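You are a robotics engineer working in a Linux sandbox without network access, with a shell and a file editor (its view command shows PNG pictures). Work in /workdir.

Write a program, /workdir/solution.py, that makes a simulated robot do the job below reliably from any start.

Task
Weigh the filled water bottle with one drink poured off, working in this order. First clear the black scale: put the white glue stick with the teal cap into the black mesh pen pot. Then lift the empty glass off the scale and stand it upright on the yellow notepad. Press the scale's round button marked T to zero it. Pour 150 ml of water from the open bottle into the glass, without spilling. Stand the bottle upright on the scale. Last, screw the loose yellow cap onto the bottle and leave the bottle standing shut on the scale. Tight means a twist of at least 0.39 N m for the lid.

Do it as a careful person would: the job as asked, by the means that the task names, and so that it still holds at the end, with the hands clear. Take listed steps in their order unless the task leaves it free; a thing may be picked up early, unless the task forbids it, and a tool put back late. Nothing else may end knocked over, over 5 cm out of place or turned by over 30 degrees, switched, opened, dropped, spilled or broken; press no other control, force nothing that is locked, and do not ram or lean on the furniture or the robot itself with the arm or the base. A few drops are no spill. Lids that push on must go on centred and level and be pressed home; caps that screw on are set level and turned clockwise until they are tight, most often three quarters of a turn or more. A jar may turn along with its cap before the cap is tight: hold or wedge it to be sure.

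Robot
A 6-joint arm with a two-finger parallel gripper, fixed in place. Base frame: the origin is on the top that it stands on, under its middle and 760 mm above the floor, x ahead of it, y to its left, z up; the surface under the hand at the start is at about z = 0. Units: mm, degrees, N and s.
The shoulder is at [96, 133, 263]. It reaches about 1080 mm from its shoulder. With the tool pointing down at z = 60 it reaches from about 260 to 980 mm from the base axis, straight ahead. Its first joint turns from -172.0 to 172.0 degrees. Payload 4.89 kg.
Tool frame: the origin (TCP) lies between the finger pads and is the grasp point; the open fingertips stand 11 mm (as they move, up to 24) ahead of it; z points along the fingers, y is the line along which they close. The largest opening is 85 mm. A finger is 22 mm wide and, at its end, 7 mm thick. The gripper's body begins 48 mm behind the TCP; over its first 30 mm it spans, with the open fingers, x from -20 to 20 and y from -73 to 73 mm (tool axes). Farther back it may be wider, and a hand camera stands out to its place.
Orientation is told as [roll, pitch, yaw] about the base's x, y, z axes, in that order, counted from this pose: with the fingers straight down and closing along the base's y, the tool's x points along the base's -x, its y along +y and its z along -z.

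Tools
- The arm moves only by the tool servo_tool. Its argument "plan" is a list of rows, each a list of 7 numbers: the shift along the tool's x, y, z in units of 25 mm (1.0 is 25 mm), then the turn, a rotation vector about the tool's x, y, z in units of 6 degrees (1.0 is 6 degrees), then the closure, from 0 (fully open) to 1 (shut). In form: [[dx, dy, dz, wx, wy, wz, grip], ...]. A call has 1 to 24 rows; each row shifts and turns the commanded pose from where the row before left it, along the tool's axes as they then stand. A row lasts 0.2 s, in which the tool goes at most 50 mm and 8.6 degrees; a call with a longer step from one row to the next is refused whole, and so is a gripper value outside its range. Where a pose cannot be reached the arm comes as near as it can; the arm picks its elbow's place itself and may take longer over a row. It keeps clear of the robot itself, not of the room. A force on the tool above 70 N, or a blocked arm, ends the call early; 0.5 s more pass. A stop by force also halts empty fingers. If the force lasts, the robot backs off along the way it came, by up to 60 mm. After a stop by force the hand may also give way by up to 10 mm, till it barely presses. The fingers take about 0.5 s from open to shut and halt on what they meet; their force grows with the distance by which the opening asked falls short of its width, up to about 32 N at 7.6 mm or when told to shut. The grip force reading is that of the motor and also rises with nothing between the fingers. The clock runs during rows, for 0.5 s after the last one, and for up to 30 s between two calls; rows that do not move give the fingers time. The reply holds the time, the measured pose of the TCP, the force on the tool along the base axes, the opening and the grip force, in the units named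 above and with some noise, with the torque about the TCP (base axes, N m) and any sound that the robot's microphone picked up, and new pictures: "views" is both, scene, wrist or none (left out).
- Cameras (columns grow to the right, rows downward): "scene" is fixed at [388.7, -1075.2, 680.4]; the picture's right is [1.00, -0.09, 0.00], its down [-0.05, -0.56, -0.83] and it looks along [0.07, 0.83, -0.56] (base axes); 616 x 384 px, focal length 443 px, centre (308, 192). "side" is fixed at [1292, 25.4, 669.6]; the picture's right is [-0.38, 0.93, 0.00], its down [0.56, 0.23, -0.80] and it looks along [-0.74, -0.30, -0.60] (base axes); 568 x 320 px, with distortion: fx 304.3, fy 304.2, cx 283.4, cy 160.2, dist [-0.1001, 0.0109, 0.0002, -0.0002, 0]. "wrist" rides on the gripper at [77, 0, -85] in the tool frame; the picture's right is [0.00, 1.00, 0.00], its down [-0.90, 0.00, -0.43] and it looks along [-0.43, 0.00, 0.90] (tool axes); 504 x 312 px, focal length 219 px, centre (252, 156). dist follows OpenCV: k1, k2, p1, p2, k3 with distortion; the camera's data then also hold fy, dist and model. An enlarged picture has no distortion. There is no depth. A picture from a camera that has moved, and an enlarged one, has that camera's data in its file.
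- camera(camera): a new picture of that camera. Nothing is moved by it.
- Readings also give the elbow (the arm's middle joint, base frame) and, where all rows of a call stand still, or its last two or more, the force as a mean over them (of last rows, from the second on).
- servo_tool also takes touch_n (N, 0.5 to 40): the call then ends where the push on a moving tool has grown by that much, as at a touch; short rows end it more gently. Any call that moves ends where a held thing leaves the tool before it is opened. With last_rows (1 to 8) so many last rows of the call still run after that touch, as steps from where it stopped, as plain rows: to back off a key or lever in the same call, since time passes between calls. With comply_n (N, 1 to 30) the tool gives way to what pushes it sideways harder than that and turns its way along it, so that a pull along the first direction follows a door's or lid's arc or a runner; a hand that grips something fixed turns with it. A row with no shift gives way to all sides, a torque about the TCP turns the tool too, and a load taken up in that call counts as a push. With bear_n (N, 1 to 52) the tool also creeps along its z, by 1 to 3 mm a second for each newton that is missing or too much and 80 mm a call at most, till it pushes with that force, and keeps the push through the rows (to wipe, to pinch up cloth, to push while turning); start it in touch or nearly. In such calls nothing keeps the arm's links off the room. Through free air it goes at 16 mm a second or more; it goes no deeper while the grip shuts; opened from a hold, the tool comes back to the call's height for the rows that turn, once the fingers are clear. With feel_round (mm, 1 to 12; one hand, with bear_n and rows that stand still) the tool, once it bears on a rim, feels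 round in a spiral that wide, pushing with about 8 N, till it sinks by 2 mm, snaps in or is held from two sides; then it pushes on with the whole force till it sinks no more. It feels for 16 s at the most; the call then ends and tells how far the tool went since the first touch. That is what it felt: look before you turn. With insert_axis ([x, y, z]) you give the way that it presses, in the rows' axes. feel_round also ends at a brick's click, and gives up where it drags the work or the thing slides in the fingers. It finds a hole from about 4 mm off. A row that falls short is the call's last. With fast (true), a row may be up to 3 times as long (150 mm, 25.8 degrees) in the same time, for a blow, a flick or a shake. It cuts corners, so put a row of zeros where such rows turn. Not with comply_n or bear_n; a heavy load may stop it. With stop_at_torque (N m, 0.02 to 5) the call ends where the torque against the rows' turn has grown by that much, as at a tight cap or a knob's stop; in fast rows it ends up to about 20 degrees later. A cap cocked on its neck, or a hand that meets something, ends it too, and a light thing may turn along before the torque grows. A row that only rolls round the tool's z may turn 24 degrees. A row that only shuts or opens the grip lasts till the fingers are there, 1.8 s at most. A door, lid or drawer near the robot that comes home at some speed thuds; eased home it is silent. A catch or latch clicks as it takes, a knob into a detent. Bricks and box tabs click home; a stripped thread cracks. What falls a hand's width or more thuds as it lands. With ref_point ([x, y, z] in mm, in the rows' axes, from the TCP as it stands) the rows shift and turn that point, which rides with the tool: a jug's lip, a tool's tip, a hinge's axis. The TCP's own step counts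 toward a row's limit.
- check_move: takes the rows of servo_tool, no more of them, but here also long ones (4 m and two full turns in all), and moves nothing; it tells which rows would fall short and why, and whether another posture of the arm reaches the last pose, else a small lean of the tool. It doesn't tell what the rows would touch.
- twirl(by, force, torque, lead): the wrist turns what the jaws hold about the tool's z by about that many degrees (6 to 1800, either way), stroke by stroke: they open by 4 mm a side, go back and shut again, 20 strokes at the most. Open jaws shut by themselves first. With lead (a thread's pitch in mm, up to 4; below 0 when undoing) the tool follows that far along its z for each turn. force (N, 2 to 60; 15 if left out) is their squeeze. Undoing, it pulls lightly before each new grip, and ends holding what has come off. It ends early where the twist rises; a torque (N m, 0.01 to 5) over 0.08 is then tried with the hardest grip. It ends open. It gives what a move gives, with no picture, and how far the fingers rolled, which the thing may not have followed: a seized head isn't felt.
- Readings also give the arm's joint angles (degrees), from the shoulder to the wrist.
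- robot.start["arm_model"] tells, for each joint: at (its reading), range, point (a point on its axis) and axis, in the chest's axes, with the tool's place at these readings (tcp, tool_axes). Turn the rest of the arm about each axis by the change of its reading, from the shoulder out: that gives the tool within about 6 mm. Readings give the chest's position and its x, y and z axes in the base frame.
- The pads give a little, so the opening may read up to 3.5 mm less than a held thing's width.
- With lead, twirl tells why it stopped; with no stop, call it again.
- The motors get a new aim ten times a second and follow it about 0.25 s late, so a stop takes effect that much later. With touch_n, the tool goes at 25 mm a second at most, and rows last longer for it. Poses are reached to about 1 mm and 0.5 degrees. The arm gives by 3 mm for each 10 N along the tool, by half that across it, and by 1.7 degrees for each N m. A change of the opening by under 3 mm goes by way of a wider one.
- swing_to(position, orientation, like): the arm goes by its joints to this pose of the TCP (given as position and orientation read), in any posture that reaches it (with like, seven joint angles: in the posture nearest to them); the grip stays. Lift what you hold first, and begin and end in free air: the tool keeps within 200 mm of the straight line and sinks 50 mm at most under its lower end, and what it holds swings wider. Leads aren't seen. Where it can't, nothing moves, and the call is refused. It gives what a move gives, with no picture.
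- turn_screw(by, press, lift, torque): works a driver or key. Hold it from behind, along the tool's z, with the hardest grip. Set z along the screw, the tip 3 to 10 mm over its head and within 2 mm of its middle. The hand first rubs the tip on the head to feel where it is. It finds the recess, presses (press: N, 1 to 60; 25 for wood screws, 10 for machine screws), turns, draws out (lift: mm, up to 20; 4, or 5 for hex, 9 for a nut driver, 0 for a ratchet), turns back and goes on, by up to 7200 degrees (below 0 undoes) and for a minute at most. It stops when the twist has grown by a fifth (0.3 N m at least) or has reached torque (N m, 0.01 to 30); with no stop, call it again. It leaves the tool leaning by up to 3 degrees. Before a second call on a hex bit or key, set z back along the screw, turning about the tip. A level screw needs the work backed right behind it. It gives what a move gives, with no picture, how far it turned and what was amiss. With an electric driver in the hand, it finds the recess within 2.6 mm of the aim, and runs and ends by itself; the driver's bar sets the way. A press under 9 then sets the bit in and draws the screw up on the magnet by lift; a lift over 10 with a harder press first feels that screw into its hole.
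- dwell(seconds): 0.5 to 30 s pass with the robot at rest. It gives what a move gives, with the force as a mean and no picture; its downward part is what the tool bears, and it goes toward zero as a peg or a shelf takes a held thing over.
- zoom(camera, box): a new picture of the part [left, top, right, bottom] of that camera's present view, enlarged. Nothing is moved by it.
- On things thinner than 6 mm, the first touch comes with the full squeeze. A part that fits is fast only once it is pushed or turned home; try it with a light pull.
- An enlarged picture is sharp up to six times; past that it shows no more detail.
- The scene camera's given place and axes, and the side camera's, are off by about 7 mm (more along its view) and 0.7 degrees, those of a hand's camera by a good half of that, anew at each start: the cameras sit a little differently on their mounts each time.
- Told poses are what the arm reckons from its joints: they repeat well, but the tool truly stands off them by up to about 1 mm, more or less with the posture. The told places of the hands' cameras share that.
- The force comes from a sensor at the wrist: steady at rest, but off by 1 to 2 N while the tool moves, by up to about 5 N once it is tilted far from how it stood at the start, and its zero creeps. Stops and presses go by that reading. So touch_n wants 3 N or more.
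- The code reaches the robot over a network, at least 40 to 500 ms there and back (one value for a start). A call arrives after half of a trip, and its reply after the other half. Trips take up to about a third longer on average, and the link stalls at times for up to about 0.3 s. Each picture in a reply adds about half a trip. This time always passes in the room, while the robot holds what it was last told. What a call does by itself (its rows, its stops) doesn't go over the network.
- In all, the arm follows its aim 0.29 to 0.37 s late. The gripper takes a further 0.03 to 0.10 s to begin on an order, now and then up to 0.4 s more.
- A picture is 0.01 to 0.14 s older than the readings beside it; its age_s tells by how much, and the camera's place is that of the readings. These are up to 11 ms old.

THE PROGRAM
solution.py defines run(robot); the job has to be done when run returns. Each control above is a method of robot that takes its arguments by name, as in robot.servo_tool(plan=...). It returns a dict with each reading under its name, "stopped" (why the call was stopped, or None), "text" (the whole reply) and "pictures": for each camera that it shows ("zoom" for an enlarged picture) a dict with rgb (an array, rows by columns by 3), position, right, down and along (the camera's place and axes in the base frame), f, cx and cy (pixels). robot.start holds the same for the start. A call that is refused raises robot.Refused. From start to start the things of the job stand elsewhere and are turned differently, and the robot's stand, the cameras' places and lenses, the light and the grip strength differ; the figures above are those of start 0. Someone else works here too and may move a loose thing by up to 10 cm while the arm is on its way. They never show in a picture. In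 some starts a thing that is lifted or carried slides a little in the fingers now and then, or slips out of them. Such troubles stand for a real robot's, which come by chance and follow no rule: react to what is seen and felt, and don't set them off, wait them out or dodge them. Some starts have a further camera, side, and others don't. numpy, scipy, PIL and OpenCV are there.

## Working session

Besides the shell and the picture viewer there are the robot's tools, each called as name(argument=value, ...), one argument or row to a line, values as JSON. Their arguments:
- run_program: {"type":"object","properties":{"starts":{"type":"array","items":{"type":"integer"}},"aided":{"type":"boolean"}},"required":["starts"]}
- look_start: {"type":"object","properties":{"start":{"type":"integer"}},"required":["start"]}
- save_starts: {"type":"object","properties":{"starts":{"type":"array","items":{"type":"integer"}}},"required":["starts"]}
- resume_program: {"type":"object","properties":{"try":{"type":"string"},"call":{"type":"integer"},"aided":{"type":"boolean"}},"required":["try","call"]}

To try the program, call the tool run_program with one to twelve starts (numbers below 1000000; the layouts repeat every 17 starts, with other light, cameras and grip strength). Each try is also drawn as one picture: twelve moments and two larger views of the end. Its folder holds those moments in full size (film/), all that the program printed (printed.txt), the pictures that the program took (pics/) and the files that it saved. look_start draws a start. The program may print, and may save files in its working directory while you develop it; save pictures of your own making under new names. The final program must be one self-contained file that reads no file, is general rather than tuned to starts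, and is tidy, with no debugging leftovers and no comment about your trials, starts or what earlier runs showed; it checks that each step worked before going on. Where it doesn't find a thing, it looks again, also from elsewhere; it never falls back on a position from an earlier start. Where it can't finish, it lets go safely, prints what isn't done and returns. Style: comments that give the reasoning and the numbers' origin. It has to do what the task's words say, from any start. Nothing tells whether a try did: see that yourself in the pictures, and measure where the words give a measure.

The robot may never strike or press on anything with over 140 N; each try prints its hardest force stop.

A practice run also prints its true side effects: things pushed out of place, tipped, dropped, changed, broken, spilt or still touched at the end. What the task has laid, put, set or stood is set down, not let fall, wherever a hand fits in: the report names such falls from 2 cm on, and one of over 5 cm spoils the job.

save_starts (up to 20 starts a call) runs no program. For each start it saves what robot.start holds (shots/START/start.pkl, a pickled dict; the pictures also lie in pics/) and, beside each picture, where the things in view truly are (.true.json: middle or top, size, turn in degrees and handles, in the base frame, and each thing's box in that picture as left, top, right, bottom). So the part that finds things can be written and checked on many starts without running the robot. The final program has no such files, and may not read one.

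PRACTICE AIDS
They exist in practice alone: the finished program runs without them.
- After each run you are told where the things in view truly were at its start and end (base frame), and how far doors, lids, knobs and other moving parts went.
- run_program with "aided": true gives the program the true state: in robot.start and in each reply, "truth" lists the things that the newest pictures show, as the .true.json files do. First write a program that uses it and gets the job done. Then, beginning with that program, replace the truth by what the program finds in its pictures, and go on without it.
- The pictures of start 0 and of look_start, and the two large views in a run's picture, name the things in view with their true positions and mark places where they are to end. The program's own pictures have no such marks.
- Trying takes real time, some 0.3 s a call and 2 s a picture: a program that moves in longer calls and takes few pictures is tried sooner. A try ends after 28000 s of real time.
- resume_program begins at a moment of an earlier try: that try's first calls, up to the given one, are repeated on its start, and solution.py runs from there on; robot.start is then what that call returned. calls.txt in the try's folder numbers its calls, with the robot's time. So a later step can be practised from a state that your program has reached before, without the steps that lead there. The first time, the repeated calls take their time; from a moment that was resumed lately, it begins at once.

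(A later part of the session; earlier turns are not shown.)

```bash
cd /workdir/dev; cat src/60_job.py; cat hooks.py; cat src/15_things.py
```

```text
# --------------------------------------------------------------------------
# The job
# --------------------------------------------------------------------------

ATTEMPTS = 10
DRY_TILT = 68.0  # no water runs yet
FIRM_DEPTH = 82.0  # held nearer to its top, the bottle has its sloping shoulder between the pads
PRESSING = 15.5  # the opening at which both fingertips stand well within the cap's top
# The scale's top holds the bottle with 7 N mm for each newton on it, and the arm stops at 70 N.
PRESS, TWIST = 64.0, 0.41  # the twist is the task's 0.39 N m and a margin for the sensor's noise


class Job(Porter):
    """The steps. Each can be begun again after trouble, and checks its own result."""

    def stow_stick(self):
        if "stick" in self.wanted:
            self.take("stick")
            self.set_down(self.arrive("stick", 1))
            if not self.eye.stick_in_pot([self.eye.prepared(self.eye.shoot())]):
                raise Lost("the stick is not to be seen in the pot")
            self.wanted.remove("stick")
        del self.room.feet["stick"]

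    def move_glass(self):
        room = self.room
        self.take("glass")
        self.set_down(self.arrive("glass", 1))
        room.feet["glass"], room.tilts["glass"] = at_height(room.feet["pad"], PAD_HEIGHT), 0
        if self.moved("glass") > 15:
            raise Trouble("the glass does not stand in the middle of the pad")

    def zero_scale(self):
        visit = self.arrive("scale", 0)
        self.drive(short_of_end(visit.inward, 8), speed=100)
        # The button's travel is 2 mm and it clicks at about 3 N; the rest is the arm's give.
        self.arm.move(shifted(pose_of(visit.inward, -1), -7 * UP), speed=8, touch_n=6)
        clicked = "click" in self.arm.reading["text"]
        self.drive(straight(self.arm.pose, pose_of(visit.outward, -1)), speed=80)
        if not clicked:
            raise Trouble("the scale's button did not click")

    def check_hold(self, least_depth=FIRM_DEPTH):
        """Allow for the bottle having slid or swung in the fingers."""
        if self.arm.width > 56:
            seen = self.eye.bottle_in_hand(self.hold)
        else:  # the pads are on its tapering top, where the opening tells the depth
            seen = self.hold._replace(depth=np.interp(self.arm.width, (25, 56), (21, 64)))
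        if abs(seen.depth - self.hold.depth) > 5 or abs(seen.lean - self.hold.lean) > 3.5:
            self.hold, self.visits = seen, []
        if seen.depth < least_depth:
            raise Trouble("the bottle has slid down and has to be taken anew")

    def tip_out(self, key, aim):
        """Tip the bottle over the glass to `aim` degrees, let it run out, and right it again."""
        arm, azimuth, toward = self.arm, key[0], sum(key)

        def tilt():
            axis = arm.pose[1] @ hold_axes(self.hold, 0).T @ UP
            return math.degrees(math.atan2(axis @ heading(toward), axis[2]))

        def tip(end, spin):
            self.drive(pour_path(self.room.feet["glass"], toward, hold_axes(self.hold, azimuth),
                                 self.hold.depth * UP, tilt_range(max(tilt(), 0), end)),
                       speed=80, spin=spin)

        self.check_hold()
        try:
            tip(DRY_TILT - 5, 20)
            self.check_hold()
            tip(DRY_TILT, 20)
            tip(aim - 1, 3)
            # The arm misses by up to half a degree, so the last degree is crept up on.
            for _ in range(4):
                arm.call("dwell", seconds=1)
                if tilt() > aim - 0.1:
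                    break
                tip(0.3 * tilt() + 0.7 * aim, 2)
            arm.call("dwell", seconds=8)
        finally:
            tip(0, 20)
        self.drive(self.aimed(1, key).outward, speed=80)

    def pour(self):
        """The tilt decides how much stays in the bottle, so pouring anew does little harm.

        A bottle that sits askew in the fingers gives too little; it is then tipped farther.
        """
        self.take("bottle")
        self.check_hold()
        key, aim = self.arrive("bottle", 1).key, POUR_TILT
        for _ in range(4):
            self.tip_out(key, aim)
            short = DRINK - DRIBBLE - self.eye.water_in_glass(self.load)
            if short < 0:
                return
            aim = min(aim + short / FLOW, STEEPEST_POUR)
        raise Trouble("there is too little water in the glass")

    def stand_bottle(self):
        feet = self.room.feet
        if not self.arm.holding:
            if apart(feet["bottle"], self.room.on_scale(PAN, 0)) < 30:
                return
            self.take("bottle")
            self.visits = []
        key = self.arrive("bottle", 2, look=False).key  # it hides the scale from the camera
        self.check_hold(least_depth=0)
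        self.set_down(self.aimed(2, key), beyond=20)
        feet["bottle"] = self.room.on_scale(PAN, SCALE_HEIGHT)
        if self.moved("bottle") > 30:
            raise Trouble("the bottle does not stand in the middle of the scale")

    def screw_cap(self):
        """Set the cap on the neck and run it down the thread, bearing on it lightly."""
        arm = self.arm
        self.take("cap")
        visit = self.arrive("cap", 1)
        seat = pose_of(visit.inward, -1)

        def spin(sense):  # 288 degrees
            for _ in range(3):
                arm.call("servo_tool", plan=[[0, 0, 0, 0, 0, sense, 1]] * 16, bear_n=10)

        self.drive(short_of_end(visit.inward, 20), speed=60)
        height = self.feel_down(seat)
        arm.set_opening(0)
        if height > 3:  # on the neck's rim, not over it
            arm.call("servo_tool", plan=[[0, 0, 0, 0, 0, 0, 1]] * 5, bear_n=10, feel_round=4)
        spin(1)
        if not -7 < arm.pose[0][2] - seat[0][2] < 2:  # the thread takes it down by 3 mm
            spin(-1)
            self.drive(straight(arm.pose, pose_of(visit.outward, -1)), speed=60)
            raise Trouble("the cap did not go down over the neck")
        self.let_go(52)
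        feet = self.room.feet
        feet["bottle"] = at_height(arm.pose[0], feet["bottle"][2])
        feet["cap"] = feet["bottle"] + (CAP_TOP - CAP_HEIGHT) * UP
        self.drive(straight(arm.pose, shifted(arm.pose, 50 * UP)), speed=60)

    def bear_down(self, zero, touched):
        """Press with PRESS, neither leaning nor pushing to the side, which would rock the bottle.

        Returns False if the fingertips begin to slide off: in place, they give by only 1 mm.
        """
        arm = self.arm
        felt = arm.force() - zero
        for _ in range(12):
            if touched[2] - arm.pose[0][2] > 3:
                return False
            lean = np.degrees(np.cross(arm.pose[1][:, 2], -UP))
            if (abs(felt[2] - PRESS) < 1.5 and math.hypot(felt[0], felt[1]) < 1.8
                    and np.linalg.norm(lean) < 0.5):
                break
            # Arm, fingers and bottle together give by about 0.5 mm for each newton.
            arm.nudge(np.clip(0.42 * (felt - PRESS * UP), (-2, -2, -7), (2, 2, 7)), lean, rest=3)
            felt = arm.reading["mean force"] - zero
        return True

    def press_and_turn(self, top):
        """One go at turning the cap by its top; returns whether the twist was read twice."""
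        arm = self.arm
        arm.move(shifted(top, 12 * UP), speed=40)
        zero, twist_zero = arm.force(), arm.reading["moment"][2]
        on_top, touched, enough = abs(self.feel_down(top)) < 4, arm.pose[0], 0
        for _ in range(10):
            if not on_top or enough == 2 or not self.bear_down(zero, touched):
                break
            arm.nudge(0 * UP, -6 * UP)
            enough += arm.reading["moment"][2] - twist_zero >= TWIST
        # The first lift mostly takes back the arm's give, and ends as the load falls away.
        for _ in range(2):
            arm.move(shifted(arm.pose, 35 * UP), speed=40)
        return enough == 2

    def tighten_cap(self):
        """With one hand, only the scale's friction can hold the bottle against the twist.

        So the fingertips press on the cap's top and turn it. Each go begins with a look, since the
        bottle wanders, and the last look shows that it still stands with the cap on.
        """
        arm, room, tight = self.arm, self.room, False

        def top(azimuth):
            return (room.feet["cap"] + (CAP_HEIGHT + fingertip(PRESSING)) * UP,
                    tool_axes(bearing(room.feet["cap"] - SHOULDER) + azimuth, 0))

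        for azimuth in (90, 0) * 4:
            self.travel(shifted(top(azimuth), 30 * UP))
            arm.set_opening(PRESSING)
            self.moved("cap")
            if not room.cap_on_bottle():
                raise Lost("the cap is not on the bottle")
            room.feet["bottle"] = at_height(room.feet["cap"], room.feet["bottle"][2])
            if tight:
                self.drive(straight(arm.pose, shifted(arm.pose, 100 * UP)), speed=100)
                return
            tight = self.press_and_turn(top(azimuth))
        raise Trouble("the cap did not reach its twist")

    def close_bottle(self):
        if not self.room.cap_on_bottle():
            self.screw_cap()
        self.errand = None
        self.tighten_cap()

    def attempt(self, step):
        """Do a step; after trouble free the hand, look round and begin it again."""
        for attempt in range(ATTEMPTS):
            try:
                if attempt:
                    self.free_hand()
                if attempt or self.room.clutter is None:
                    self.look_round()
                step()
                return True
            except Trouble as trouble:
                print("Trouble:", trouble)
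        return False


def run(robot):
    job = Job(robot)
    steps = [("the glue stick into the pen pot", job.stow_stick),
             ("the glass onto the notepad", job.move_glass),
             ("zeroing the scale", job.zero_scale),
             ("pouring 150 ml", job.pour),
             ("the bottle onto the scale", job.stand_bottle),
             ("screwing the cap tight", job.close_bottle)]
    while steps and job.attempt(steps[0][1]):
        del steps[0]
    if steps:
        try:
            job.free_hand()
        except Trouble as trouble:
            print("Trouble:", trouble)
        print("Not done:", "; ".join(words for words, _ in steps))
    else:
        print("All done.")


# ======================= development hooks (not part of the final program) =======================
import pickle as _pickle, sys as _sys, time as _time, traceback as _tb
_logf = open('log.txt', 'w')
TRUTH, SHOTS, _count, _JOB = {}, [], [0], [None]
_NAMES = dict(stick='glue stick', pot='empty pen pot', glass='tumbler', pad='small notepad', bottle='water bottle', cap='lid', scale='kitchen scale')
def NOTE(*a):
    print('#', *[np.round(x, 1).tolist() if isinstance(x, np.ndarray) else round(x, 2) if isinstance(x, float) else x for x in a], file=_logf, flush=True)
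def _truth(r):
    job = _JOB[0]
    for t in r.get('truth') or []:
        old = TRUTH.get(t['name'])
        held = job is not None and job.arm.holding and _NAMES.get(job.errand.name) == t['name']
        if held:
            if r.get('pictures') and 'zoom' not in r['pictures']: NOTE('  held', t['name'], job.arm.pose[1].T @ (np.array(t['centre']) - job.arm.pose[0]), 'tilt', t.get('tilt'))
        elif old and 'centre' in t and (np.abs(np.array(old['centre']) - t['centre']).max() > 2.5 or abs(old.get('tilt', 0) - t.get('tilt', 0)) > 2):
            NOTE('  moved', t['name'], old['centre'], '->', t['centre'], 'tilt', t.get('tilt'), 'yaw', t.get('yaw'))
        TRUTH[t['name']] = t
_SKIP = ('time_s','position','orientation','ft_force','moment','width','grip_force','joint angles','elbow','chest position','chest axes','mean force',"joints allow a turn about the tool's z of", 'hardest press of base, trunk or arm so far', 'stops so far')
def _log(control, args, r):
    _count[0] += 1
    if control in ('camera', 'zoom'):
        pic = dict(r['pictures'].get('zoom') or r['pictures'][args['camera']]); pic['rgb'] = None
        f, names = _sys._getframe(), []
        while f: names.append(f.f_code.co_name); f = f.f_back
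        tag = '.'.join(n for n in names[::-1] if n not in ('<module>', 'run', '_run', 'attempt', 'shoot', 'call', '_log', 'moved', 'w', '<listcomp>', 'main') and (hasattr(Job, n) or hasattr(Eye, n) or n.startswith('dev')))
        _truth(r)
        job = _JOB[0]
        SHOTS.append(dict(call=_count[0], pic=pic, pose=job.arm.pose, exact=True, width=job.arm.width, tag=tag, cam=args['camera'], zoom=control == 'zoom', truth=dict(TRUTH), seen=[t['name'] for t in r.get('truth') or []], mount=job.eye.mount, wood=job.eye.wood, hold=job.hold and tuple(job.hold), holding=job.arm.holding, errand=job.errand and job.errand.name, feet=dict(job.room.feet), turns=dict(job.room.turns), tilts=dict(job.room.tilts)))
        print(_count[0], 'picture', control, tag, file=_logf, flush=True)
        return
    extra = [l[:170] for l in r['text'].split('\n') if l.split(':')[0] not in _SKIP]
    j = lambda v: ','.join('%g' % x for x in v) if v is not None else ''
    print(_count[0], r.get('time_s'), {'servo_tool': 'sv', 'dwell': 'dw'}.get(control, control), ' '.join('%s=%s' % kv for kv in args.items() if kv[0] not in ('plan', 'position', 'orientation', 'like', 'ref_point', 'insert_axis')), len(args.get('plan', [])) or '', 'p', j(r.get('position')), 'o', j(r.get('orientation')), 'F', j(r.get('mean force', r.get('ft_force'))), 'M', j(r.get('moment')), 'w', r.get('width'), r.get('grip_force'), *(['|'] + extra if extra else []), file=_logf, flush=True)
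    _truth(r)
class _Spy:
    def __init__(self, robot): self.robot, self.start, self.Refused = robot, robot.start, robot.Refused
    def __getattr__(self, control):
        def w(**args):
            r = getattr(self.robot, control)(**args)
            _log(control, args, r)
            return r
        return w
def _true_foot(name):
    t = TRUTH.get(_NAMES[name])
    if name == 'scale' and 'kitchen scale pan' in TRUTH: return np.array(TRUTH['kitchen scale pan']['top']) - [0, 18, 18]
    if not t: return None
    foot = at_height(t['centre'], t['foot_top_z'][0])
    return foot - 10.5 * heading(t['yaw'] + 90) if name == 'pad' else foot
def _after(owner, name, report):
    inner = owner[name] if isinstance(owner, dict) else getattr(owner, name)
    def w(*a, **k):
        out = inner(*a, **k); report(out, *a, **k); return out
    owner.__setitem__(name, w) if isinstance(owner, dict) else setattr(owner, name, w)
def _noted(out, eye, name, seen):
    true = _true_foot(name)
    NOTE('saw', name, seen.foot, 'belief', float(seen.belief), *(['tilt', seen.tilt, 'turn', seen.turn] if seen.tilt else []), *([] if true is None else ['err', seen.foot - true]))
_after(Eye, 'note', _noted)
_after(Eye, 'find', lambda out, eye, name, views, around=None, reach=0: out.belief < 1 and NOTE('weak', name, len(views), out.foot, float(out.belief)))
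_after(Eye, 'bottle_in_hand', lambda out, *a: NOTE('in hand', float(out.depth), float(out.lean)))
_after(Eye, 'water_in_glass', lambda out, *a: NOTE('water', float(out)))
_after(Eye, 'stick_in_pot', lambda out, *a: NOTE('teal', out))
_after(Eye, 'level', lambda out, eye, *a: NOTE('mount', eye.mount[0], Rotation.from_matrix(eye.mount[1]).as_euler('xyz', degrees=True)))
_after(Porter, 'feel_down', lambda out, *a, **k: NOTE('touch', float(out)))
_after(globals(), 'plan_errand', lambda out, room, errand, *a: NOTE('plan', errand.name, *([tuple(out[1])[:7], [v.key for v in out[2]], out[2][-1].rest] if out else ['none'])))
_after(globals(), 'clutter_points', lambda out, *a: (NOTE('clutter', len(out)), np.save('clutter.npy', out)))
def _attempt(self, step, inner=Job.attempt):
    NOTE('STEP', step.__name__, 'cpu', _time.process_time(), 'MB', __import__('resource').getrusage(0).ru_maxrss // 1024); return inner(self, step)
Job.attempt = _attempt
def _trouble(self, *a): Exception.__init__(self, *a); NOTE('TROUBLE', type(self).__name__, *a)
Trouble.__init__ = _trouble
def _free(self, inner=Porter.free_hand):
    inner(self)
    self.arm.robot.camera(camera='scene')
Porter.free_hand = _free
def _init(self, robot, inner=Job.__init__):
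    _JOB[0] = None; inner(self, robot); _JOB[0] = self
Job.__init__ = _init
def dev_end(spy):
    spy.dwell(seconds=3)
    ref = spy.camera(camera='scene')['pictures']['scene']
    d = _JOB[0].room.on_scale(DISPLAY, 18) - ref['position']; z = d @ ref['along']
    c = np.array([ref['cx'] + ref['f'] * (d @ ref['right']) / z, ref['cy'] + ref['f'] * (d @ ref['down']) / z])
    c = np.clip(c, (41, 26), np.array(ref['rgb'].shape[1::-1]) - (41, 26))
    spy.zoom(camera='scene', box=[float(v) for v in (c[0] - 40, c[1] - 25, c[0] + 40, c[1] + 25)])
    NOTE('END', {k: (TRUTH[v].get('centre'), TRUTH[v].get('tilt')) for k, v in _NAMES.items() if v in TRUTH})
_run = run
def run(robot):
    spy = _Spy(robot); _truth(robot.start)
    try:
        _run(spy)
        dev_end(spy)
    except Exception:
        NOTE('CRASH', _tb.format_exc()); raise
    finally:
        _pickle.dump(SHOTS, open('shots.pkl', 'wb'))
# --------------------------------------------------------------------------
# The things of the job: their make, in mm. Where they are comes from pictures alone.
# Each is given by its foot: the point under its middle, on whatever it rests on.
# --------------------------------------------------------------------------

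STICK_RADIUS, STICK_HEIGHT, STICK_CAP = 12.4, 97.0, 40.0
POT_RADIUS, POT_HEIGHT, POT_FLOOR = 40.0, 98.0, 4.0
GLASS_RADIUS, GLASS_HEIGHT = 39.0, 92.0
GLASS_FLOOR, GLASS_BORE = 14.4, 3.8  # the second in ml for each mm of water
PAD_SIZE, PAD_HEIGHT = (105.0, 127.0), 8.0  # its yellow sheet, without the binding
SCALE_SIZE, SCALE_HEIGHT = (167.0, 216.0), 18.0  # its top, inside the rounded edge
# Places on the scale, from its middle: to the right and away from someone who reads it.
PAN, BUTTON, DISPLAY = (0.0, 18.0), (55.0, -86.0), (0.0, -86.0)
DISPLAY_SIZE, BUTTON_HEIGHT = (61.0, 25.0), 21.0
CAP_RADIUS, CAP_HEIGHT = 16.0, 13.0
BOTTLE_HEIGHT, LIP_RADIUS = 213.0, 13.0
COLLAR_RADIUS, COLLAR_HEIGHT = 15.5, 199.6  # the yellow ring under the thread
CAP_TOP = BOTTLE_HEIGHT + 4.3  # over the bottle's foot, once the cap is screwed down
BOTTLE_OUTLINE = np.array([(0, 32), (140, 32), (190, 16.5), (202, 16.5), (203, 14), (213, 14)])

# Upright cylinders (radius, height) that enclose each thing, for the collision tests.
BULK = {"stick": [(13, STICK_HEIGHT)], "pot": [(41, POT_HEIGHT + 4)], "cap": [(17, CAP_HEIGHT)],
        "glass": [(41, GLASS_HEIGHT)], "bottle": [(33, 165), (22, 190), (18, BOTTLE_HEIGHT + 4)]}
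# Mean radius and length of the things that may be taken up again after a fall.
SIZES = {"stick": (STICK_RADIUS, STICK_HEIGHT), "glass": (37.5, GLASS_HEIGHT),
         "cap": (CAP_RADIUS, CAP_HEIGHT)}


def middle_height(name, tilt):
    """A thing's tilt is 0 when it stands, 90 when it lies and 180 when it is upside down."""
    radius, length = SIZES[name]
    return radius if tilt == 90 else length / 2
```

```bash
cd /workdir/runs/027_start112; ls; grep -n "" log.txt | awk -F: '{print}' | grep -n -i -E "reach|refus|route|PLAN|plan" | cut -c1-330 | head -40
```

```text
calls.txt
clutter.npy
film
film.png
log.txt
pics
printed.txt
shots.pkl
solution.py
50:50:# plan stick (0, 10, 11.5, 0.0, False, False, 0) [-40, -30] None
79:79:# plan glass (15, 14.0, 0, 2.5, False, False, 0) [-50, -10] None
109:109:# plan scale (0, 0, 0, 0, False, False, 0) [-60] None
118:118:# plan bottle (80, 95.0, 0, 3, True, True, 0) [-80, (-10, -90), -60] None
180:180:# plan bottle (80, 95.0, 0, 3, True, True, 0) [-80, (-60, 90), -70] None
208:208:152 301.4 sv  14 p 739.7,-146.1,144.9 o 81.9,39.3,-162.9 F -1.6,1.3,-5.8 M -0.14,-0.22,0.02 w 59.3 34.4 | out of reach, approached as far as the arm can: row 10 (row 10: the arm would meet the robot's body; short by 4.0 mm and 3.0 degrees)
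212:212:154 303.2 sv  8 p 740,-146.2,144.5 o 81.5,38.6,-163.1 F -1.5,1.5,-5.8 M -0.16,-0.22,0.02 w 59.3 34.4 | out of reach, approached as far as the arm can: row 3 (row 3: the arm would meet the robot's body; short by 4.0 mm and 3.0 degrees)
214:214:# TROUBLE Trouble the robot refused servo_tool: row 1 steps farther than a row can; nothing moved
256:256:# plan bottle (70, 95.0, 0, 0, True, True, 0) [-80, (-10, -90), -60] None
271:271:202 406.3 sv  11 p 294,-219.1,139.4 o -0.2,69.6,100.1 F -0.6,1.1,-6.3 M -0.34,-0.09,-0.05 w 58.9 34.1 | out of reach, approached as far as the arm can: row 5 (row 5: the arm would meet the robot's body; short by 8.0 mm and 0.0 degrees)
275:275:204 407.7 sv  14 p 294,-219,139.4 o -0.2,69.6,100.1 F -0.8,1.1,-6.1 M -0.32,-0.09,-0.02 w 58.9 33.8 | out of reach, approached as far as the arm can: row 1 (row 1: the arm would meet the robot's body; short by 7.0 mm and 0.0 degrees)
276:276:# TROUBLE Trouble the robot refused servo_tool: row 1 steps farther than a row can; nothing moved
277:277:205 409.0 sv  7 p 294,-219,139.4 o -0.2,69.6,100.1 F -0.6,1.2,-6.4 M -0.36,-0.09,-0.04 w 58.9 34.3 | out of reach, approached as far as the arm can: row 1 (row 1: the arm would meet the robot's body; short by 6.0 mm and 0.0 degrees)
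278:278:206 410.6 sv touch_n=3.5 9 p 294,-219,139.4 o -0.2,69.6,100.1 F -0.7,1.3,-6.2 M -0.34,-0.07,-0.03 w 58.9 34.1 | out of reach, approached as far as the arm can: row 4 (row 4: the arm would meet the robot's body; short by 3.0 mm and 0.0 degrees)
280:280:208 416.2 sv touch_n=3.5 19 p 294,-219,139.4 o -0.2,69.6,100.1 F -1,1.1,-6.3 M -0.34,-0.09,0 w 58.9 34.0 | out of reach, approached as far as the arm can: row 1 (row 1: the arm would meet the robot's body; short by 25.0 mm and 0.0 degrees)
284:284:210 418.7 sv  11 p 294,-219,139.3 o -0.2,69.6,100.1 F -0.8,1.3,-1.8 M -0.3,-0.07,-0.03 w 84.4 0.1 | out of reach, approached as far as the arm can: row 2 (row 2: the arm would meet the robot's body; short by 6.0 mm and 0.0 degrees)
287:287:# TROUBLE Trouble there is no clear route for the arm
290:290:# TROUBLE Trouble there is no clear route for the arm
293:293:# TROUBLE Trouble there is no clear route for the arm
296:296:# TROUBLE Trouble there is no clear route for the arm
299:299:# TROUBLE Trouble there is no clear route for the arm
302:302:# TROUBLE Trouble there is no clear route for the arm
305:305:# TROUBLE Trouble there is no clear route for the arm
```

```bash
cd /workdir/runs/027_start112; sed -n 112,290p log.txt | cut -c1-190; head -c 1500 calls.txt
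```

```text
82 picture camera zero_scale.arrive.check
# saw scale [599.5, -314.9, 0.0] belief 1.21 err [-0.5, 0.1, 0.0]
83 163.3 sv  8 p 654.9,-400.3,52.5 o -0.2,-0.2,-59.9 F 0.5,-0.1,0.3 M 0.02,0.1,0.01 w 0.0 28.4
84 166.3 sv touch_n=6 13 p 655.3,-400.1,42.9 o 0.1,0.2,-60.4 F 0.2,0.3,1.8 M 0.01,0.09,-0.01 w 0.0 25.0 | heard: click stopped in row 12: the force on the tool changed by as much as was aske
85 169.0 sv  9 p 654.2,-400.8,133.3 o 0.1,0.2,-59.9 F 0.6,0.2,0.1 M -0.04,0.08,-0.02 w 0.0 28.3
# STEP pour cpu 35.43 MB 319
# plan bottle (80, 95.0, 0, 3, True, True, 0) [-80, (-10, -90), -60] None
86 171.4 sv  1 p 654.3,-400.8,133.1 o 0.1,0.2,-59.9 F 0.69,0.51,0.04 M -0.12,0.1,-0.02 w 84.7 0.1
87 176.6 sv  22 p 486,-33.3,560.4 o -115.9,85.1,119 F -2.7,-0.6,2.2 M -0.21,0.2,-0.18 w 84.7 0.1
88 178.7 swing_to   p 589.1,-210.5,543.5 o -64.9,85.2,120.2 F -2.1,0,0.1 M 0.02,0.05,-0.05 w 84.7 0.1
89 182.7 sv  16 p 301.4,-160,263.6 o -0.9,80,99.2 F -1.3,1.1,-2.1 M -0.29,-0.08,0.01 w 84.7 0.0
90 picture camera pour.take.grasp.arrive.check
91 picture zoom pour.take.grasp.arrive.check.enlarged
# saw bottle [316.0, -244.6, 0.0] belief 2.2 err [0.0, -1.6, 0.0]
92 186.6 sv  11 p 306.9,-194.5,138.7 o 2.1,79.9,102.1 F -1.5,1.8,-1.7 M -0.26,-0.08,0.05 w 84.7 0.1
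93 picture camera pour.take.grasp.check
94 picture zoom pour.take.grasp.check.enlarged
# saw bottle [316.3, -244.2, 0.0] belief 2.47 err [0.3, -1.2, 0.0]
# SLIDE 30
95 190.1 sv  9 p 307.8,-196.9,168.5 o -0.9,80,98.7 F -1.2,1.8,-2.5 M -0.38,-0.08,-0.02 w 84.7 0.1
96 193.8 sv touch_n=5 14 p 315.9,-243.4,147.4 o -0.6,79.9,99.4 F -1.5,2,-1.8 M -0.27,-0.04,0.04 w 84.7 0.1
97 195.6 sv  1 p 315.7,-244.1,148 o -0.6,80,99.4 F -1.12,2.66,-0.63 M -0.26,-0.06,-0.05 w 57.4 34.1
98 198.6 sv  11 p 316.1,-243.9,216.9 o -0.3,80,99.7 F -1.5,0.9,-6.1 M -0.27,-0.07,0.06 w 56.2 31.1
#   held water bottle [-41.2, -0.8, 7.5] tilt 1
99 picture camera pour.check_hold.bottle_in_hand
# in hand 67.0 77.5
# TROUBLE Trouble the bottle has slid down and has to be taken anew
100 200.8 sv  5 p 305.1,-235.6,217 o 0.7,77.4,100.8 F -1.1,1.4,-5.6 M -0.24,-0.05,0.01 w 56.2 31.0
101 205.4 sv touch_n=3.5 19 p 304.8,-234.3,153 o 0.8,77.4,100.9 F -1.2,1.5,-5.6 M -0.25,-0.05,0.02 w 56.2 31.3
102 207.4 sv touch_n=3.5 14 p 305.1,-233.9,150.3 o 0.8,77.4,100.9 F -1,1.5,-6.1 M -0.29,-0.07,-0.01 w 56.2 31.0 | stopped in row 6: the force on the tool changed by as much as was asked; the
# touch 4.3
103 208.6 sv  1 p 305.1,-233.9,150.4 o 0.7,77.4,100.8 F -1.26,1.29,-2.64 M -0.29,-0.08,0.03 w 84.7 0.1
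#   moved water bottle [305.0, -232.0, 108.0] -> [307.0, -228.0, 107.0] tilt 0 yaw 50.0
104 211.6 sv  11 p 289.5,-147.5,169.6 o 0.7,77.4,100.8 F -1.3,0.8,-1.6 M -0.23,-0.05,0.03 w 84.7 0.0
105 picture camera 
106 213.0 sv  1 p 289.6,-147.6,169.6 o 0.8,77.4,100.9 F -1.08,0.79,-1.71 M -0.26,-0.06,-0.01 w 84.7 0.1
107 217.3 sv  17 p 587.2,-209.6,545.1 o -63.8,85.1,121.2 F -2,-0.3,0 M 0.03,0.03,0.01 w 84.7 0.0
108 219.3 swing_to   p 487,-33.8,561.3 o -114.5,84.8,120.3 F -2.7,-0.4,2.6 M -0.27,0.23,-0.19 w 84.7 0.0
109 223.7 sv  18 p 538.7,-138.4,482.9 o 57.6,3.5,-2.7 F -1.6,-0.5,2.4 M -0.22,-0.12,-0.1 w 84.7 0.1
110 228.1 sv  18 p 739.4,-343.1,426 o 0.2,0.1,89.8 F 0.4,0.1,0.1 M 0.01,0.06,0.01 w 84.7 0.0
111 picture camera look_round.views_along
112 230.2 sv  5 p 664.9,-343,424.6 o -0.1,0,90.3 F 0.8,0.3,-0.2 M -0.02,0.12,0 w 84.7 0.0
113 picture camera look_round.views_along
114 232.4 sv  5 p 590,-343.3,425.2 o -0.2,0,89.8 F 0.8,0.2,-0.1 M -0.03,0.14,0 w 84.7 0.1
115 picture camera look_round.views_along
116 234.6 sv  5 p 515.2,-342.9,425 o 0.1,0,90.3 F 0.9,-0.1,0 M 0.03,0.13,-0.01 w 84.7 0.0
117 picture camera look_round.views_along
118 236.9 sv  5 p 440.2,-343,424.8 o 0.1,0,89.8 F 0.8,0,0 M 0.01,0.12,0 w 84.7 0.0
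119 picture camera look_round.views_along
120 239.0 sv  5 p 364.9,-342.1,424.9 o 0.1,0,89.8 F 1,0.2,0 M -0.01,0.12,-0.03 w 84.7 0.0
121 picture camera look_round.views_along
122 241.1 sv  5 p 290.1,-343.4,425.3 o -0.1,0,90.3 F 0.9,0.1,0 M 0.01,0.15,-0.01 w 84.7 0.0
123 picture camera look_round.views_along
124 245.3 sv  15 p 342.1,-314.5,424.9 o -0.1,0,0.2 F 0.8,0,-0.2 M 0.01,0.08,0 w 84.7 0.0
125 249.1 sv  15 p 390.4,-276.8,425.7 o 0.1,0,-90.1 F 0.4,0,0 M 0.01,0.06,-0.01 w 84.7 0.1
126 picture camera look_round.views_along
127 251.5 sv  6 p 499.8,-266.8,425.5 o 0,0,-90.1 F 0.1,-0.3,-0.1 M 0.05,0.02,-0.01 w 84.7 0.0
128 picture camera look_round.views_along
129 253.9 sv  6 p 610.6,-257.2,424.5 o 0,0,-90.1 F 0.2,-0.3,-0.1 M 0.05,0.03,0 w 84.7 0.0
130 picture camera look_round.views_along
131 256.3 sv  6 p 719,-246.7,425.8 o 0,0,-90.1 F 0.3,0.1,0 M 0,0.03,-0.01 w 84.7 0.0
132 picture camera look_round.views_along
# saw scale [599.5, -314.6, 0.0] belief 1.66 err [-0.5, 0.4, 0.0]
# saw pad [824.7, -94.9, 0.0] belief 1.92 err [-0.9, 0.6, 0.0]
# saw pot [747.1, -288.8, 0.0] belief 1.73 err [0.1, 1.2, 0.0]
# saw bottle [306.3, -228.6, 0.0] belief 1.38 err [-0.7, -0.6, 0.0]
# saw glass [825.7, -94.4, 8.0] belief 1.56 err [-0.3, 1.6, 0.0]
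# saw cap [229.4, -292.1, 0.0] belief 2.1 err [-0.6, -2.1, 0.0]
# plan bottle (80, 95.0, 0, 3, True, True, 0) [-80, (-60, 90), -70] None
133 262.6 sv  1 p 718.9,-247,425.9 o 0.1,0,-90.1 F 0.27,0.33,-0.38 M -0.05,0.05,0 w 84.7 0.1
134 267.0 sv  18 p 486.9,-34.9,561.7 o -114.9,84.8,120.5 F -2.6,-0.3,2 M -0.2,0.21,-0.2 w 84.7 0.1
135 269.0 swing_to   p 589.4,-209.7,543.5 o -66.3,85.1,118.8 F -2.3,0,0.1 M 0.03,0.03,-0.04 w 84.7 0.0
136 273.1 sv  16 p 290.7,-145.9,263.8 o -0.3,80.1,99.7 F -0.9,1.6,-2.1 M -0.3,-0.07,-0.06 w 84.7 0.0
137 picture camera pour.take.grasp.arrive.check
138 picture zoom pour.take.grasp.arrive.check.enlarged
# saw bottle [306.9, -229.3, 0.0] belief 2.14 err [-0.1, -1.3, 0.0]
139 277.0 sv  11 p 297.5,-178.6,139.4 o -0.2,80.1,99.7 F -1,1.7,-2 M -0.28,-0.06,-0.04 w 84.7 0.1
140 picture camera pour.take.grasp.check
141 picture zoom pour.take.grasp.check.enlarged
# saw bottle [307.0, -229.0, 0.0] belief 2.48 err [-0.0, -1.0, 0.0]
142 279.6 sv  4 p 299.1,-181.6,137.4 o 1.8,79.7,101.7 F -1.1,1.6,-2.1 M -0.3,-0.06,0 w 84.7 0.1
143 283.2 sv touch_n=5 14 p 306.8,-229.1,118.2 o -0.2,80.1,100.1 F -1.5,2,-1.7 M -0.27,-0.07,0.02 w 84.7 0.1
144 285.4 sv  1 p 306.6,-229.7,118.5 o -0.5,80.2,99.7 F -1.18,2.47,0.06 M -0.46,-0.07,-0.03 w 59.3 34.7
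145 288.4 sv  11 p 307.4,-229.2,187.2 o -0.9,79.9,98.9 F -1.6,1.7,-6.3 M -0.34,-0.09,0.04 w 59.3 34.0
#   held water bottle [-12.2, 0.2, 0.9] tilt 1
146 picture camera pour.check_hold.bottle_in_hand
# in hand 95.0 80.5
147 293.7 sv  20 p 667.6,-80.8,182.3 o 1,69.8,121 F -1,0.7,-6.1 M -0.28,-0.18,-0.03 w 59.3 33.8
#   held water bottle [-11.7, -0.1, 0.9] tilt 11
148 picture camera pour.arrive.check
149 picture zoom pour.arrive.check.enlarged
# saw glass [827.2, -95.8, 8.0] belief 1.69 err [1.2, 0.2, 0.0]
#   held water bottle [-11.7, -0.1, 0.9] tilt 11
150 picture camera pour.tip_out.check_hold.bottle_in_hand
# in hand 95.5 79.5
151 298.6 sv  14 p 743.3,-144,167.3 o 63.5,68.8,-178 F -1.5,1.3,-6.1 M -0.22,-0.18,-0.01 w 59.3 34.0
152 301.4 sv  14 p 739.7,-146.1,144.9 o 81.9,39.3,-162.9 F -1.6,1.3,-5.8 M -0.14,-0.22,0.02 w 59.3 34.4 | out of reach, approached as far as the arm can: row 10 (row 10: the arm would meet t
#   held water bottle [-11.6, -0.5, 1.6] tilt 50
153 picture camera pour.tip_out.check_hold.bottle_in_hand
# in hand 96.0 78.5
154 303.2 sv  8 p 740,-146.2,144.5 o 81.5,38.6,-163.1 F -1.5,1.5,-5.8 M -0.16,-0.22,0.02 w 59.3 34.4 | out of reach, approached as far as the arm can: row 3 (row 3: the arm would meet the ro
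155 308.5 sv  22 p 740,-146.2,144.5 o 81.5,38.6,-163.1 F -1.5,1.2,-5.9 M -0.16,-0.22,0.03 w 59.3 34.2
# TROUBLE Trouble the robot refused servo_tool: row 1 steps farther than a row can; nothing moved
156 312.7 sv  16 p 744.7,-143.4,162.7 o 0.9,80,121 F -1,1.3,-6.3 M -0.27,-0.15,-0.08 w 59.3 34.3
157 317.8 sv  20 p 297.3,-218.8,188.1 o -1.5,80,98.6 F -1.3,1,-5.7 M -0.22,-0.05,0.04 w 59.3 34.1
158 322.4 sv touch_n=3.5 19 p 294.2,-220.1,126.1 o 1.3,80,101.3 F -1.1,1.3,-6.1 M -0.29,-0.08,0 w 59.3 34.4
159 324.9 sv touch_n=3.5 14 p 294.5,-219.9,119.1 o 1.4,80,101.4 F -1.5,1.5,-6.1 M -0.29,-0.06,0.06 w 59.3 34.1 | stopped in row 9: the force on the tool changed by as much as was asked; the 
# touch 1.1
160 326.1 sv  1 p 294.5,-219.9,119.1 o 1.3,80,101.3 F -1.33,1.5,-2.91 M -0.26,-0.06,0.03 w 84.7 0.1
161 329.2 sv  11 p 279.7,-132.6,134.5 o 1.3,80,101.4 F -1.4,1.1,-2.1 M -0.3,-0.08,0.04 w 84.7 0.2
162 picture camera 
163 330.5 sv  1 p 279.8,-132.8,134.4 o 1.4,80,101.4 F -1.33,1.33,-2.43 M -0.35,-0.08,0.02 w 84.7 0.0
164 335.2 sv  19 p 587.5,-210.6,544.7 o -64.8,85.2,120.1 F -2.3,0.2,0.4 M 0.03,0.06,-0.04 w 84.7 0.0
165 337.2 swing_to   p 486.9,-33.8,561.5 o -112.8,85.1,122.1 F -2.1,-0.4,2.1 M -0.21,0.17,-0.14 w 84.7 0.0
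166 341.7 sv  18 p 538.3,-139.2,483 o 57.5,3.6,-2.7 F -1.1,-0.4,2.6 M -0.27,-0.07,-0.02 w 84.7 0.0
167 346.2 sv  18 p 739.6,-343,424.9 o -0.1,0.1,89.8 F 0.4,0.5,-0.5 M -0.07,0.07,0 w 84.7 0.0
168 picture camera look_round.views_along
169 348.5 sv  5 p 664.3,-343.3,425.7 o -0.2,0.1,89.7 F 0.7,-0.2,-0.4 M 0.04,0.1,0 w 84.7 0.0
170 picture camera look_round.views_along
171 350.8 sv  5 p 590.1,-343.2,425.3 o 0.2,-0.4,90.2 F 1,0.1,-0.6 M -0.01,0.15,0 w 84.7 0.0
172 picture camera look_round.views_along
173 352.9 sv  5 p 515.3,-343.2,424.7 o -0.1,0,90.2 F 0.7,0.3,-0.3 M -0.03,0.1,0 w 84.7 0.0
174 picture camera look_round.views_along
175 355.1 sv  5 p 439.6,-342.7,424.6 o 0,0,90.2 F 1.1,-0.1,0.1 M 0.01,0.17,-0.01 w 84.7 0.0
176 picture camera look_round.views_along
177 357.4 sv  5 p 364.9,-342.9,425.7 o 0,0,89.7 F 0.9,0.4,-0.6 M -0.05,0.15,0.02 w 84.7 0.0
178 picture camera look_round.views_along
179 359.7 sv  5 p 290.4,-342,424.9 o -0.1,0,89.7 F 0.9,-0.1,-0.3 M 0.03,0.12,0 w 84.7 0.1
180 picture camera look_round.views_along
181 363.9 sv  15 p 342.4,-313.8,424.2 o 0,0.3,0 F 0.6,0.1,0 M -0.01,0.08,0 w 84.7 0.0
182 367.7 sv  15 p 389.5,-277.7,425.5 o 0,-0.2,-89.9 F 0.3,0.4,-0.4 M -0.04,0.05,0.02 w 84.7 0.1
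183 picture camera look_round.views_along
184 370.1 sv  6 p 500.7,-267,425.6 o 0.1,0.2,-89.9 F 0.5,-0.1,-0.2 M 0,0.07,0.02 w 84.7 0.1
185 picture camera look_round.views_along
186 372.6 sv  6 p 609.3,-257.1,424.9 o 0.1,-0.2,-89.9 F 0,0,0 M 0.01,-0.02,0.02 w 84.7 0.0
187 picture camera look_round.views_along
188 375.0 sv  6 p 720.2,-247.3,425.4 o -0.2,0.2,-90.4 F 0.5,-0.1,0 M 0.02,0.07,0 w 84.7 0.0
189 picture camera look_round.views_along
# saw scale [599.7, -314.4, 0.0] belief 1.66 err [-0.3, 0.6, 0.0]
# saw pad [824.6, -94.4, 0.0] belief 1.89 err [-0.9, 1.1, 0.0]
# saw pot [747.2, -288.5, 0.0] belief 1.74 err [0.2, 1.5, 0.0]
# saw bottle [293.4, -218.5, 0.0] belief 1.38 err [-0.6, -1.5, 0.0]
# saw glass [825.8, -94.2, 8.0] belief 1.55 err [-0.2, 1.8, 0.0]
# saw cap [229.7, -291.0, 0.0] belief 2.27 err [-0.3, -1.0, 0.0]
# plan bottle (70, 95.0, 0, 0, True, True, 0) [-80, (-10, -90), -60] None
190 381.9 sv  1 p 720.1,-247.5,425.4 o -0.1,0.2,-90.4 F 0.56,0.22,-0.09 M -0.04,0.1,0.01 w 84.7 0.1
191 386.4 sv  18 p 486,-34.6,561 o -113.6,85.3,121.3 F -2.6,-0.3,1.9 M -0.19,0.18,-0.19 w 84.7 0.1
192 388.5 swing_to   p 589.2,-210,543.3 o -67.4,85.2,117.8 F -1.9,-0.1,0.3 M 0.03,0.08,-0.02 w 84.7 0.1
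193 392.6 sv  16 p 278.8,-138.7,278.8 o -0.2,69.9,99.8 F -0.2,1.1,-2 M -0.27,-0.04,-0.09 w 84.7 0.1
194 picture camera pour.take.grasp.arrive.check
195 picture zoom pour.take.grasp.arrive.check.enlarged
# saw bottle [293.5, -218.3, 0.0] belief 1.92 err [-0.5, -1.3, 0.0]
196 396.5 sv  11 p 284.5,-171.9,146.8 o 1.4,69.9,101.2 F -0.8,1.4,-2.1 M -0.32,-0.06,-0.01 w 84.7 0.1
197 picture camera pour.take.grasp.check
198 picture zoom pour.take.grasp.check.enlarged
# saw bottle [293.8, -218.1, 0.0] belief 2.63 err [-0.2, -1.1, 0.0]
199 399.0 sv  4 p 285.7,-174.1,145.3 o -0.1,69.9,99.8 F -0.7,1.1,-2 M -0.3,-0.05,-0.03 w 84.7 0.1
200 402.6 sv touch_n=5 14 p 293.5,-219.3,118.9 o -0.1,69.9,99.7 F -0.2,1.2,-1.9 M -0.3,-0.05,-0.11 w 84.7 0.0
201 404.5 sv  1 p 293.7,-218.4,119 o -0.2,70.5,99.7 F -0.64,1.98,2.02 M -0.31,-0.08,0 w 58.9 34.1
202 406.3 sv  11 p 294,-219.1,139.4 o -0.2,69.6,100.1 F -0.6,1.1,-6.3 M -0.34,-0.09,-0.05 w 58.9 34.1 | out of reach, approached as far as the arm can: row 5 (row 5: the arm would meet the r
#   held water bottle [-12.0, -0.2, 3.3] tilt 1
203 picture camera pour.check_hold.bottle_in_hand
# in hand 95.0 69.5
204 407.7 sv  14 p 294,-219,139.4 o -0.2,69.6,100.1 F -0.8,1.1,-6.1 M -0.32,-0.09,-0.02 w 58.9 33.8 | out of reach, approached as far as the arm can: row 1 (row 1: the arm would meet the rob
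# TROUBLE Trouble the robot refused servo_tool: row 1 steps farther than a row can; nothing moved
205 409.0 sv  7 p 294,-219,139.4 o -0.2,69.6,100.1 F -0.6,1.2,-6.4 M -0.36,-0.09,-0.04 w 58.9 34.3 | out of reach, approached as far as the arm can: row 1 (row 1: the arm would meet the robo
206 410.6 sv touch_n=3.5 9 p 294,-219,139.4 o -0.2,69.6,100.1 F -0.7,1.3,-6.2 M -0.34,-0.07,-0.03 w 58.9 34.1 | out of reach, approached as far as the arm can: row 4 (row 4: the arm would me
207 415.2 sv touch_n=3.5 19 p 294,-219,139.4 o -0.2,69.6,100.1 F -0.8,1.3,-6.3 M -0.35,-0.09,-0.03 w 58.9 34.6
208 416.2 sv touch_n=3.5 19 p 294,-219,139.4 o -0.2,69.6,100.1 F -1,1.1,-6.3 M -0.34,-0.09,0 w 58.9 34.0 | out of reach, approached as far as the arm can: row 1 (row 1: the arm would meet th
# touch -inf
209 417.5 sv  1 p 294,-219,139.4 o -0.2,69.6,100.1 F -0.83,1.23,-2.83 M -0.3,-0.06,-0.04 w 84.4 0.0
#   moved water bottle [294.0, -218.0, 127.0] -> [294.0, -216.0, 107.0] tilt 0 yaw 55.0
210 418.7 sv  11 p 294,-219,139.3 o -0.2,69.6,100.1 F -0.8,1.3,-1.8 M -0.3,-0.07,-0.03 w 84.4 0.1 | out of reach, approached as far as the arm can: row 2 (row 2: the arm would meet the robot
211 picture camera 
212 420.1 sv  1 p 294,-219,139.3 o -0.2,69.6,100.1 F -0.73,1.38,-1.78 M -0.29,-0.06,-0.04 w 84.4 0.1
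# TROUBLE Trouble there is no clear route for the arm
213 picture camera 
214 421.5 sv  1 p 294,-219,139.3 o -0.2,69.6,100.1 F -0.69,1.31,-1.78 M -0.3,-0.05,-0.08 w 84.4 0.0
# TROUBLE Trouble there is no clear route for the arm
1 0.9 s servo_tool
2 4.8 s servo_tool
3 5.0 s camera
4 7.0 s servo_tool
5 7.3 s camera
6 9.2 s servo_tool
7 9.5 s camera
8 11.4 s servo_tool
9 11.6 s camera
10 13.6 s servo_tool
11 13.8 s camera
12 15.8 s servo_tool
13 16.0 s camera
14 17.9 s servo_tool
15 18.2 s camera
16 22.3 s servo_tool
17 22.5 s camera
18 24.5 s servo_tool
19 24.7 s camera
20 26.7 s servo_tool
21 26.9 s camera
22 29.5 s servo_tool
23 29.7 s camera
24 31.6 s servo_tool
25 31.9 s camera
26 33.8 s servo_tool
27 34.0 s camera
28 37.8 s servo_tool
29 41.4 s servo_tool
30 41.7 s camera
31 43.8 s servo_tool
32 44.1 s camera
33 46.2 s servo_tool
34 46.4 s camera
35 48.6 s servo_tool
36 48.8 s camera
37 80.1 s servo_tool
38 83.4 s servo_tool
39 83.6 s camera
40 84.0 s zoom
41 86.2 s servo_tool
42 86.4 s camera
43 86.8 s zoom
44 88.6 s servo_tool
45 91.7 s servo_tool
46 93.5 s servo_tool
47 95.1 s servo_tool
48 97.3 s servo_tool
49 100.8 s servo_tool
50 101.0 s camera
51 101.5 s zoom
52 104.4 s servo_tool
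53 107.1 s servo_tool
54 109.8 s servo_tool
55 111.0 s servo_tool
56 113.7 s servo_tool
57 113.9 s camera
58 117.3 s servo_tool
59 120.9 s servo_tool
60 121.1 s camera
61 121.5 s zoom
62 123.8 s servo_tool
63 124.0 s camera
64 124.4 s zoom
65 126.3 s servo_tool
66 129.1 s servo_tool
67 131.2 s servo_tool
68 133.4 s servo_tool
69 137.1 s servo_tool
70 140.7 s servo_tool
71 140.9 s camera
72 141.4 s zoom
73 143.8 s servo_tool
74 146.4 s servo_tool
75 149.1 s servo_tool
76 150.3 s servo_tool
77 153.3 s servo_tool
78
```

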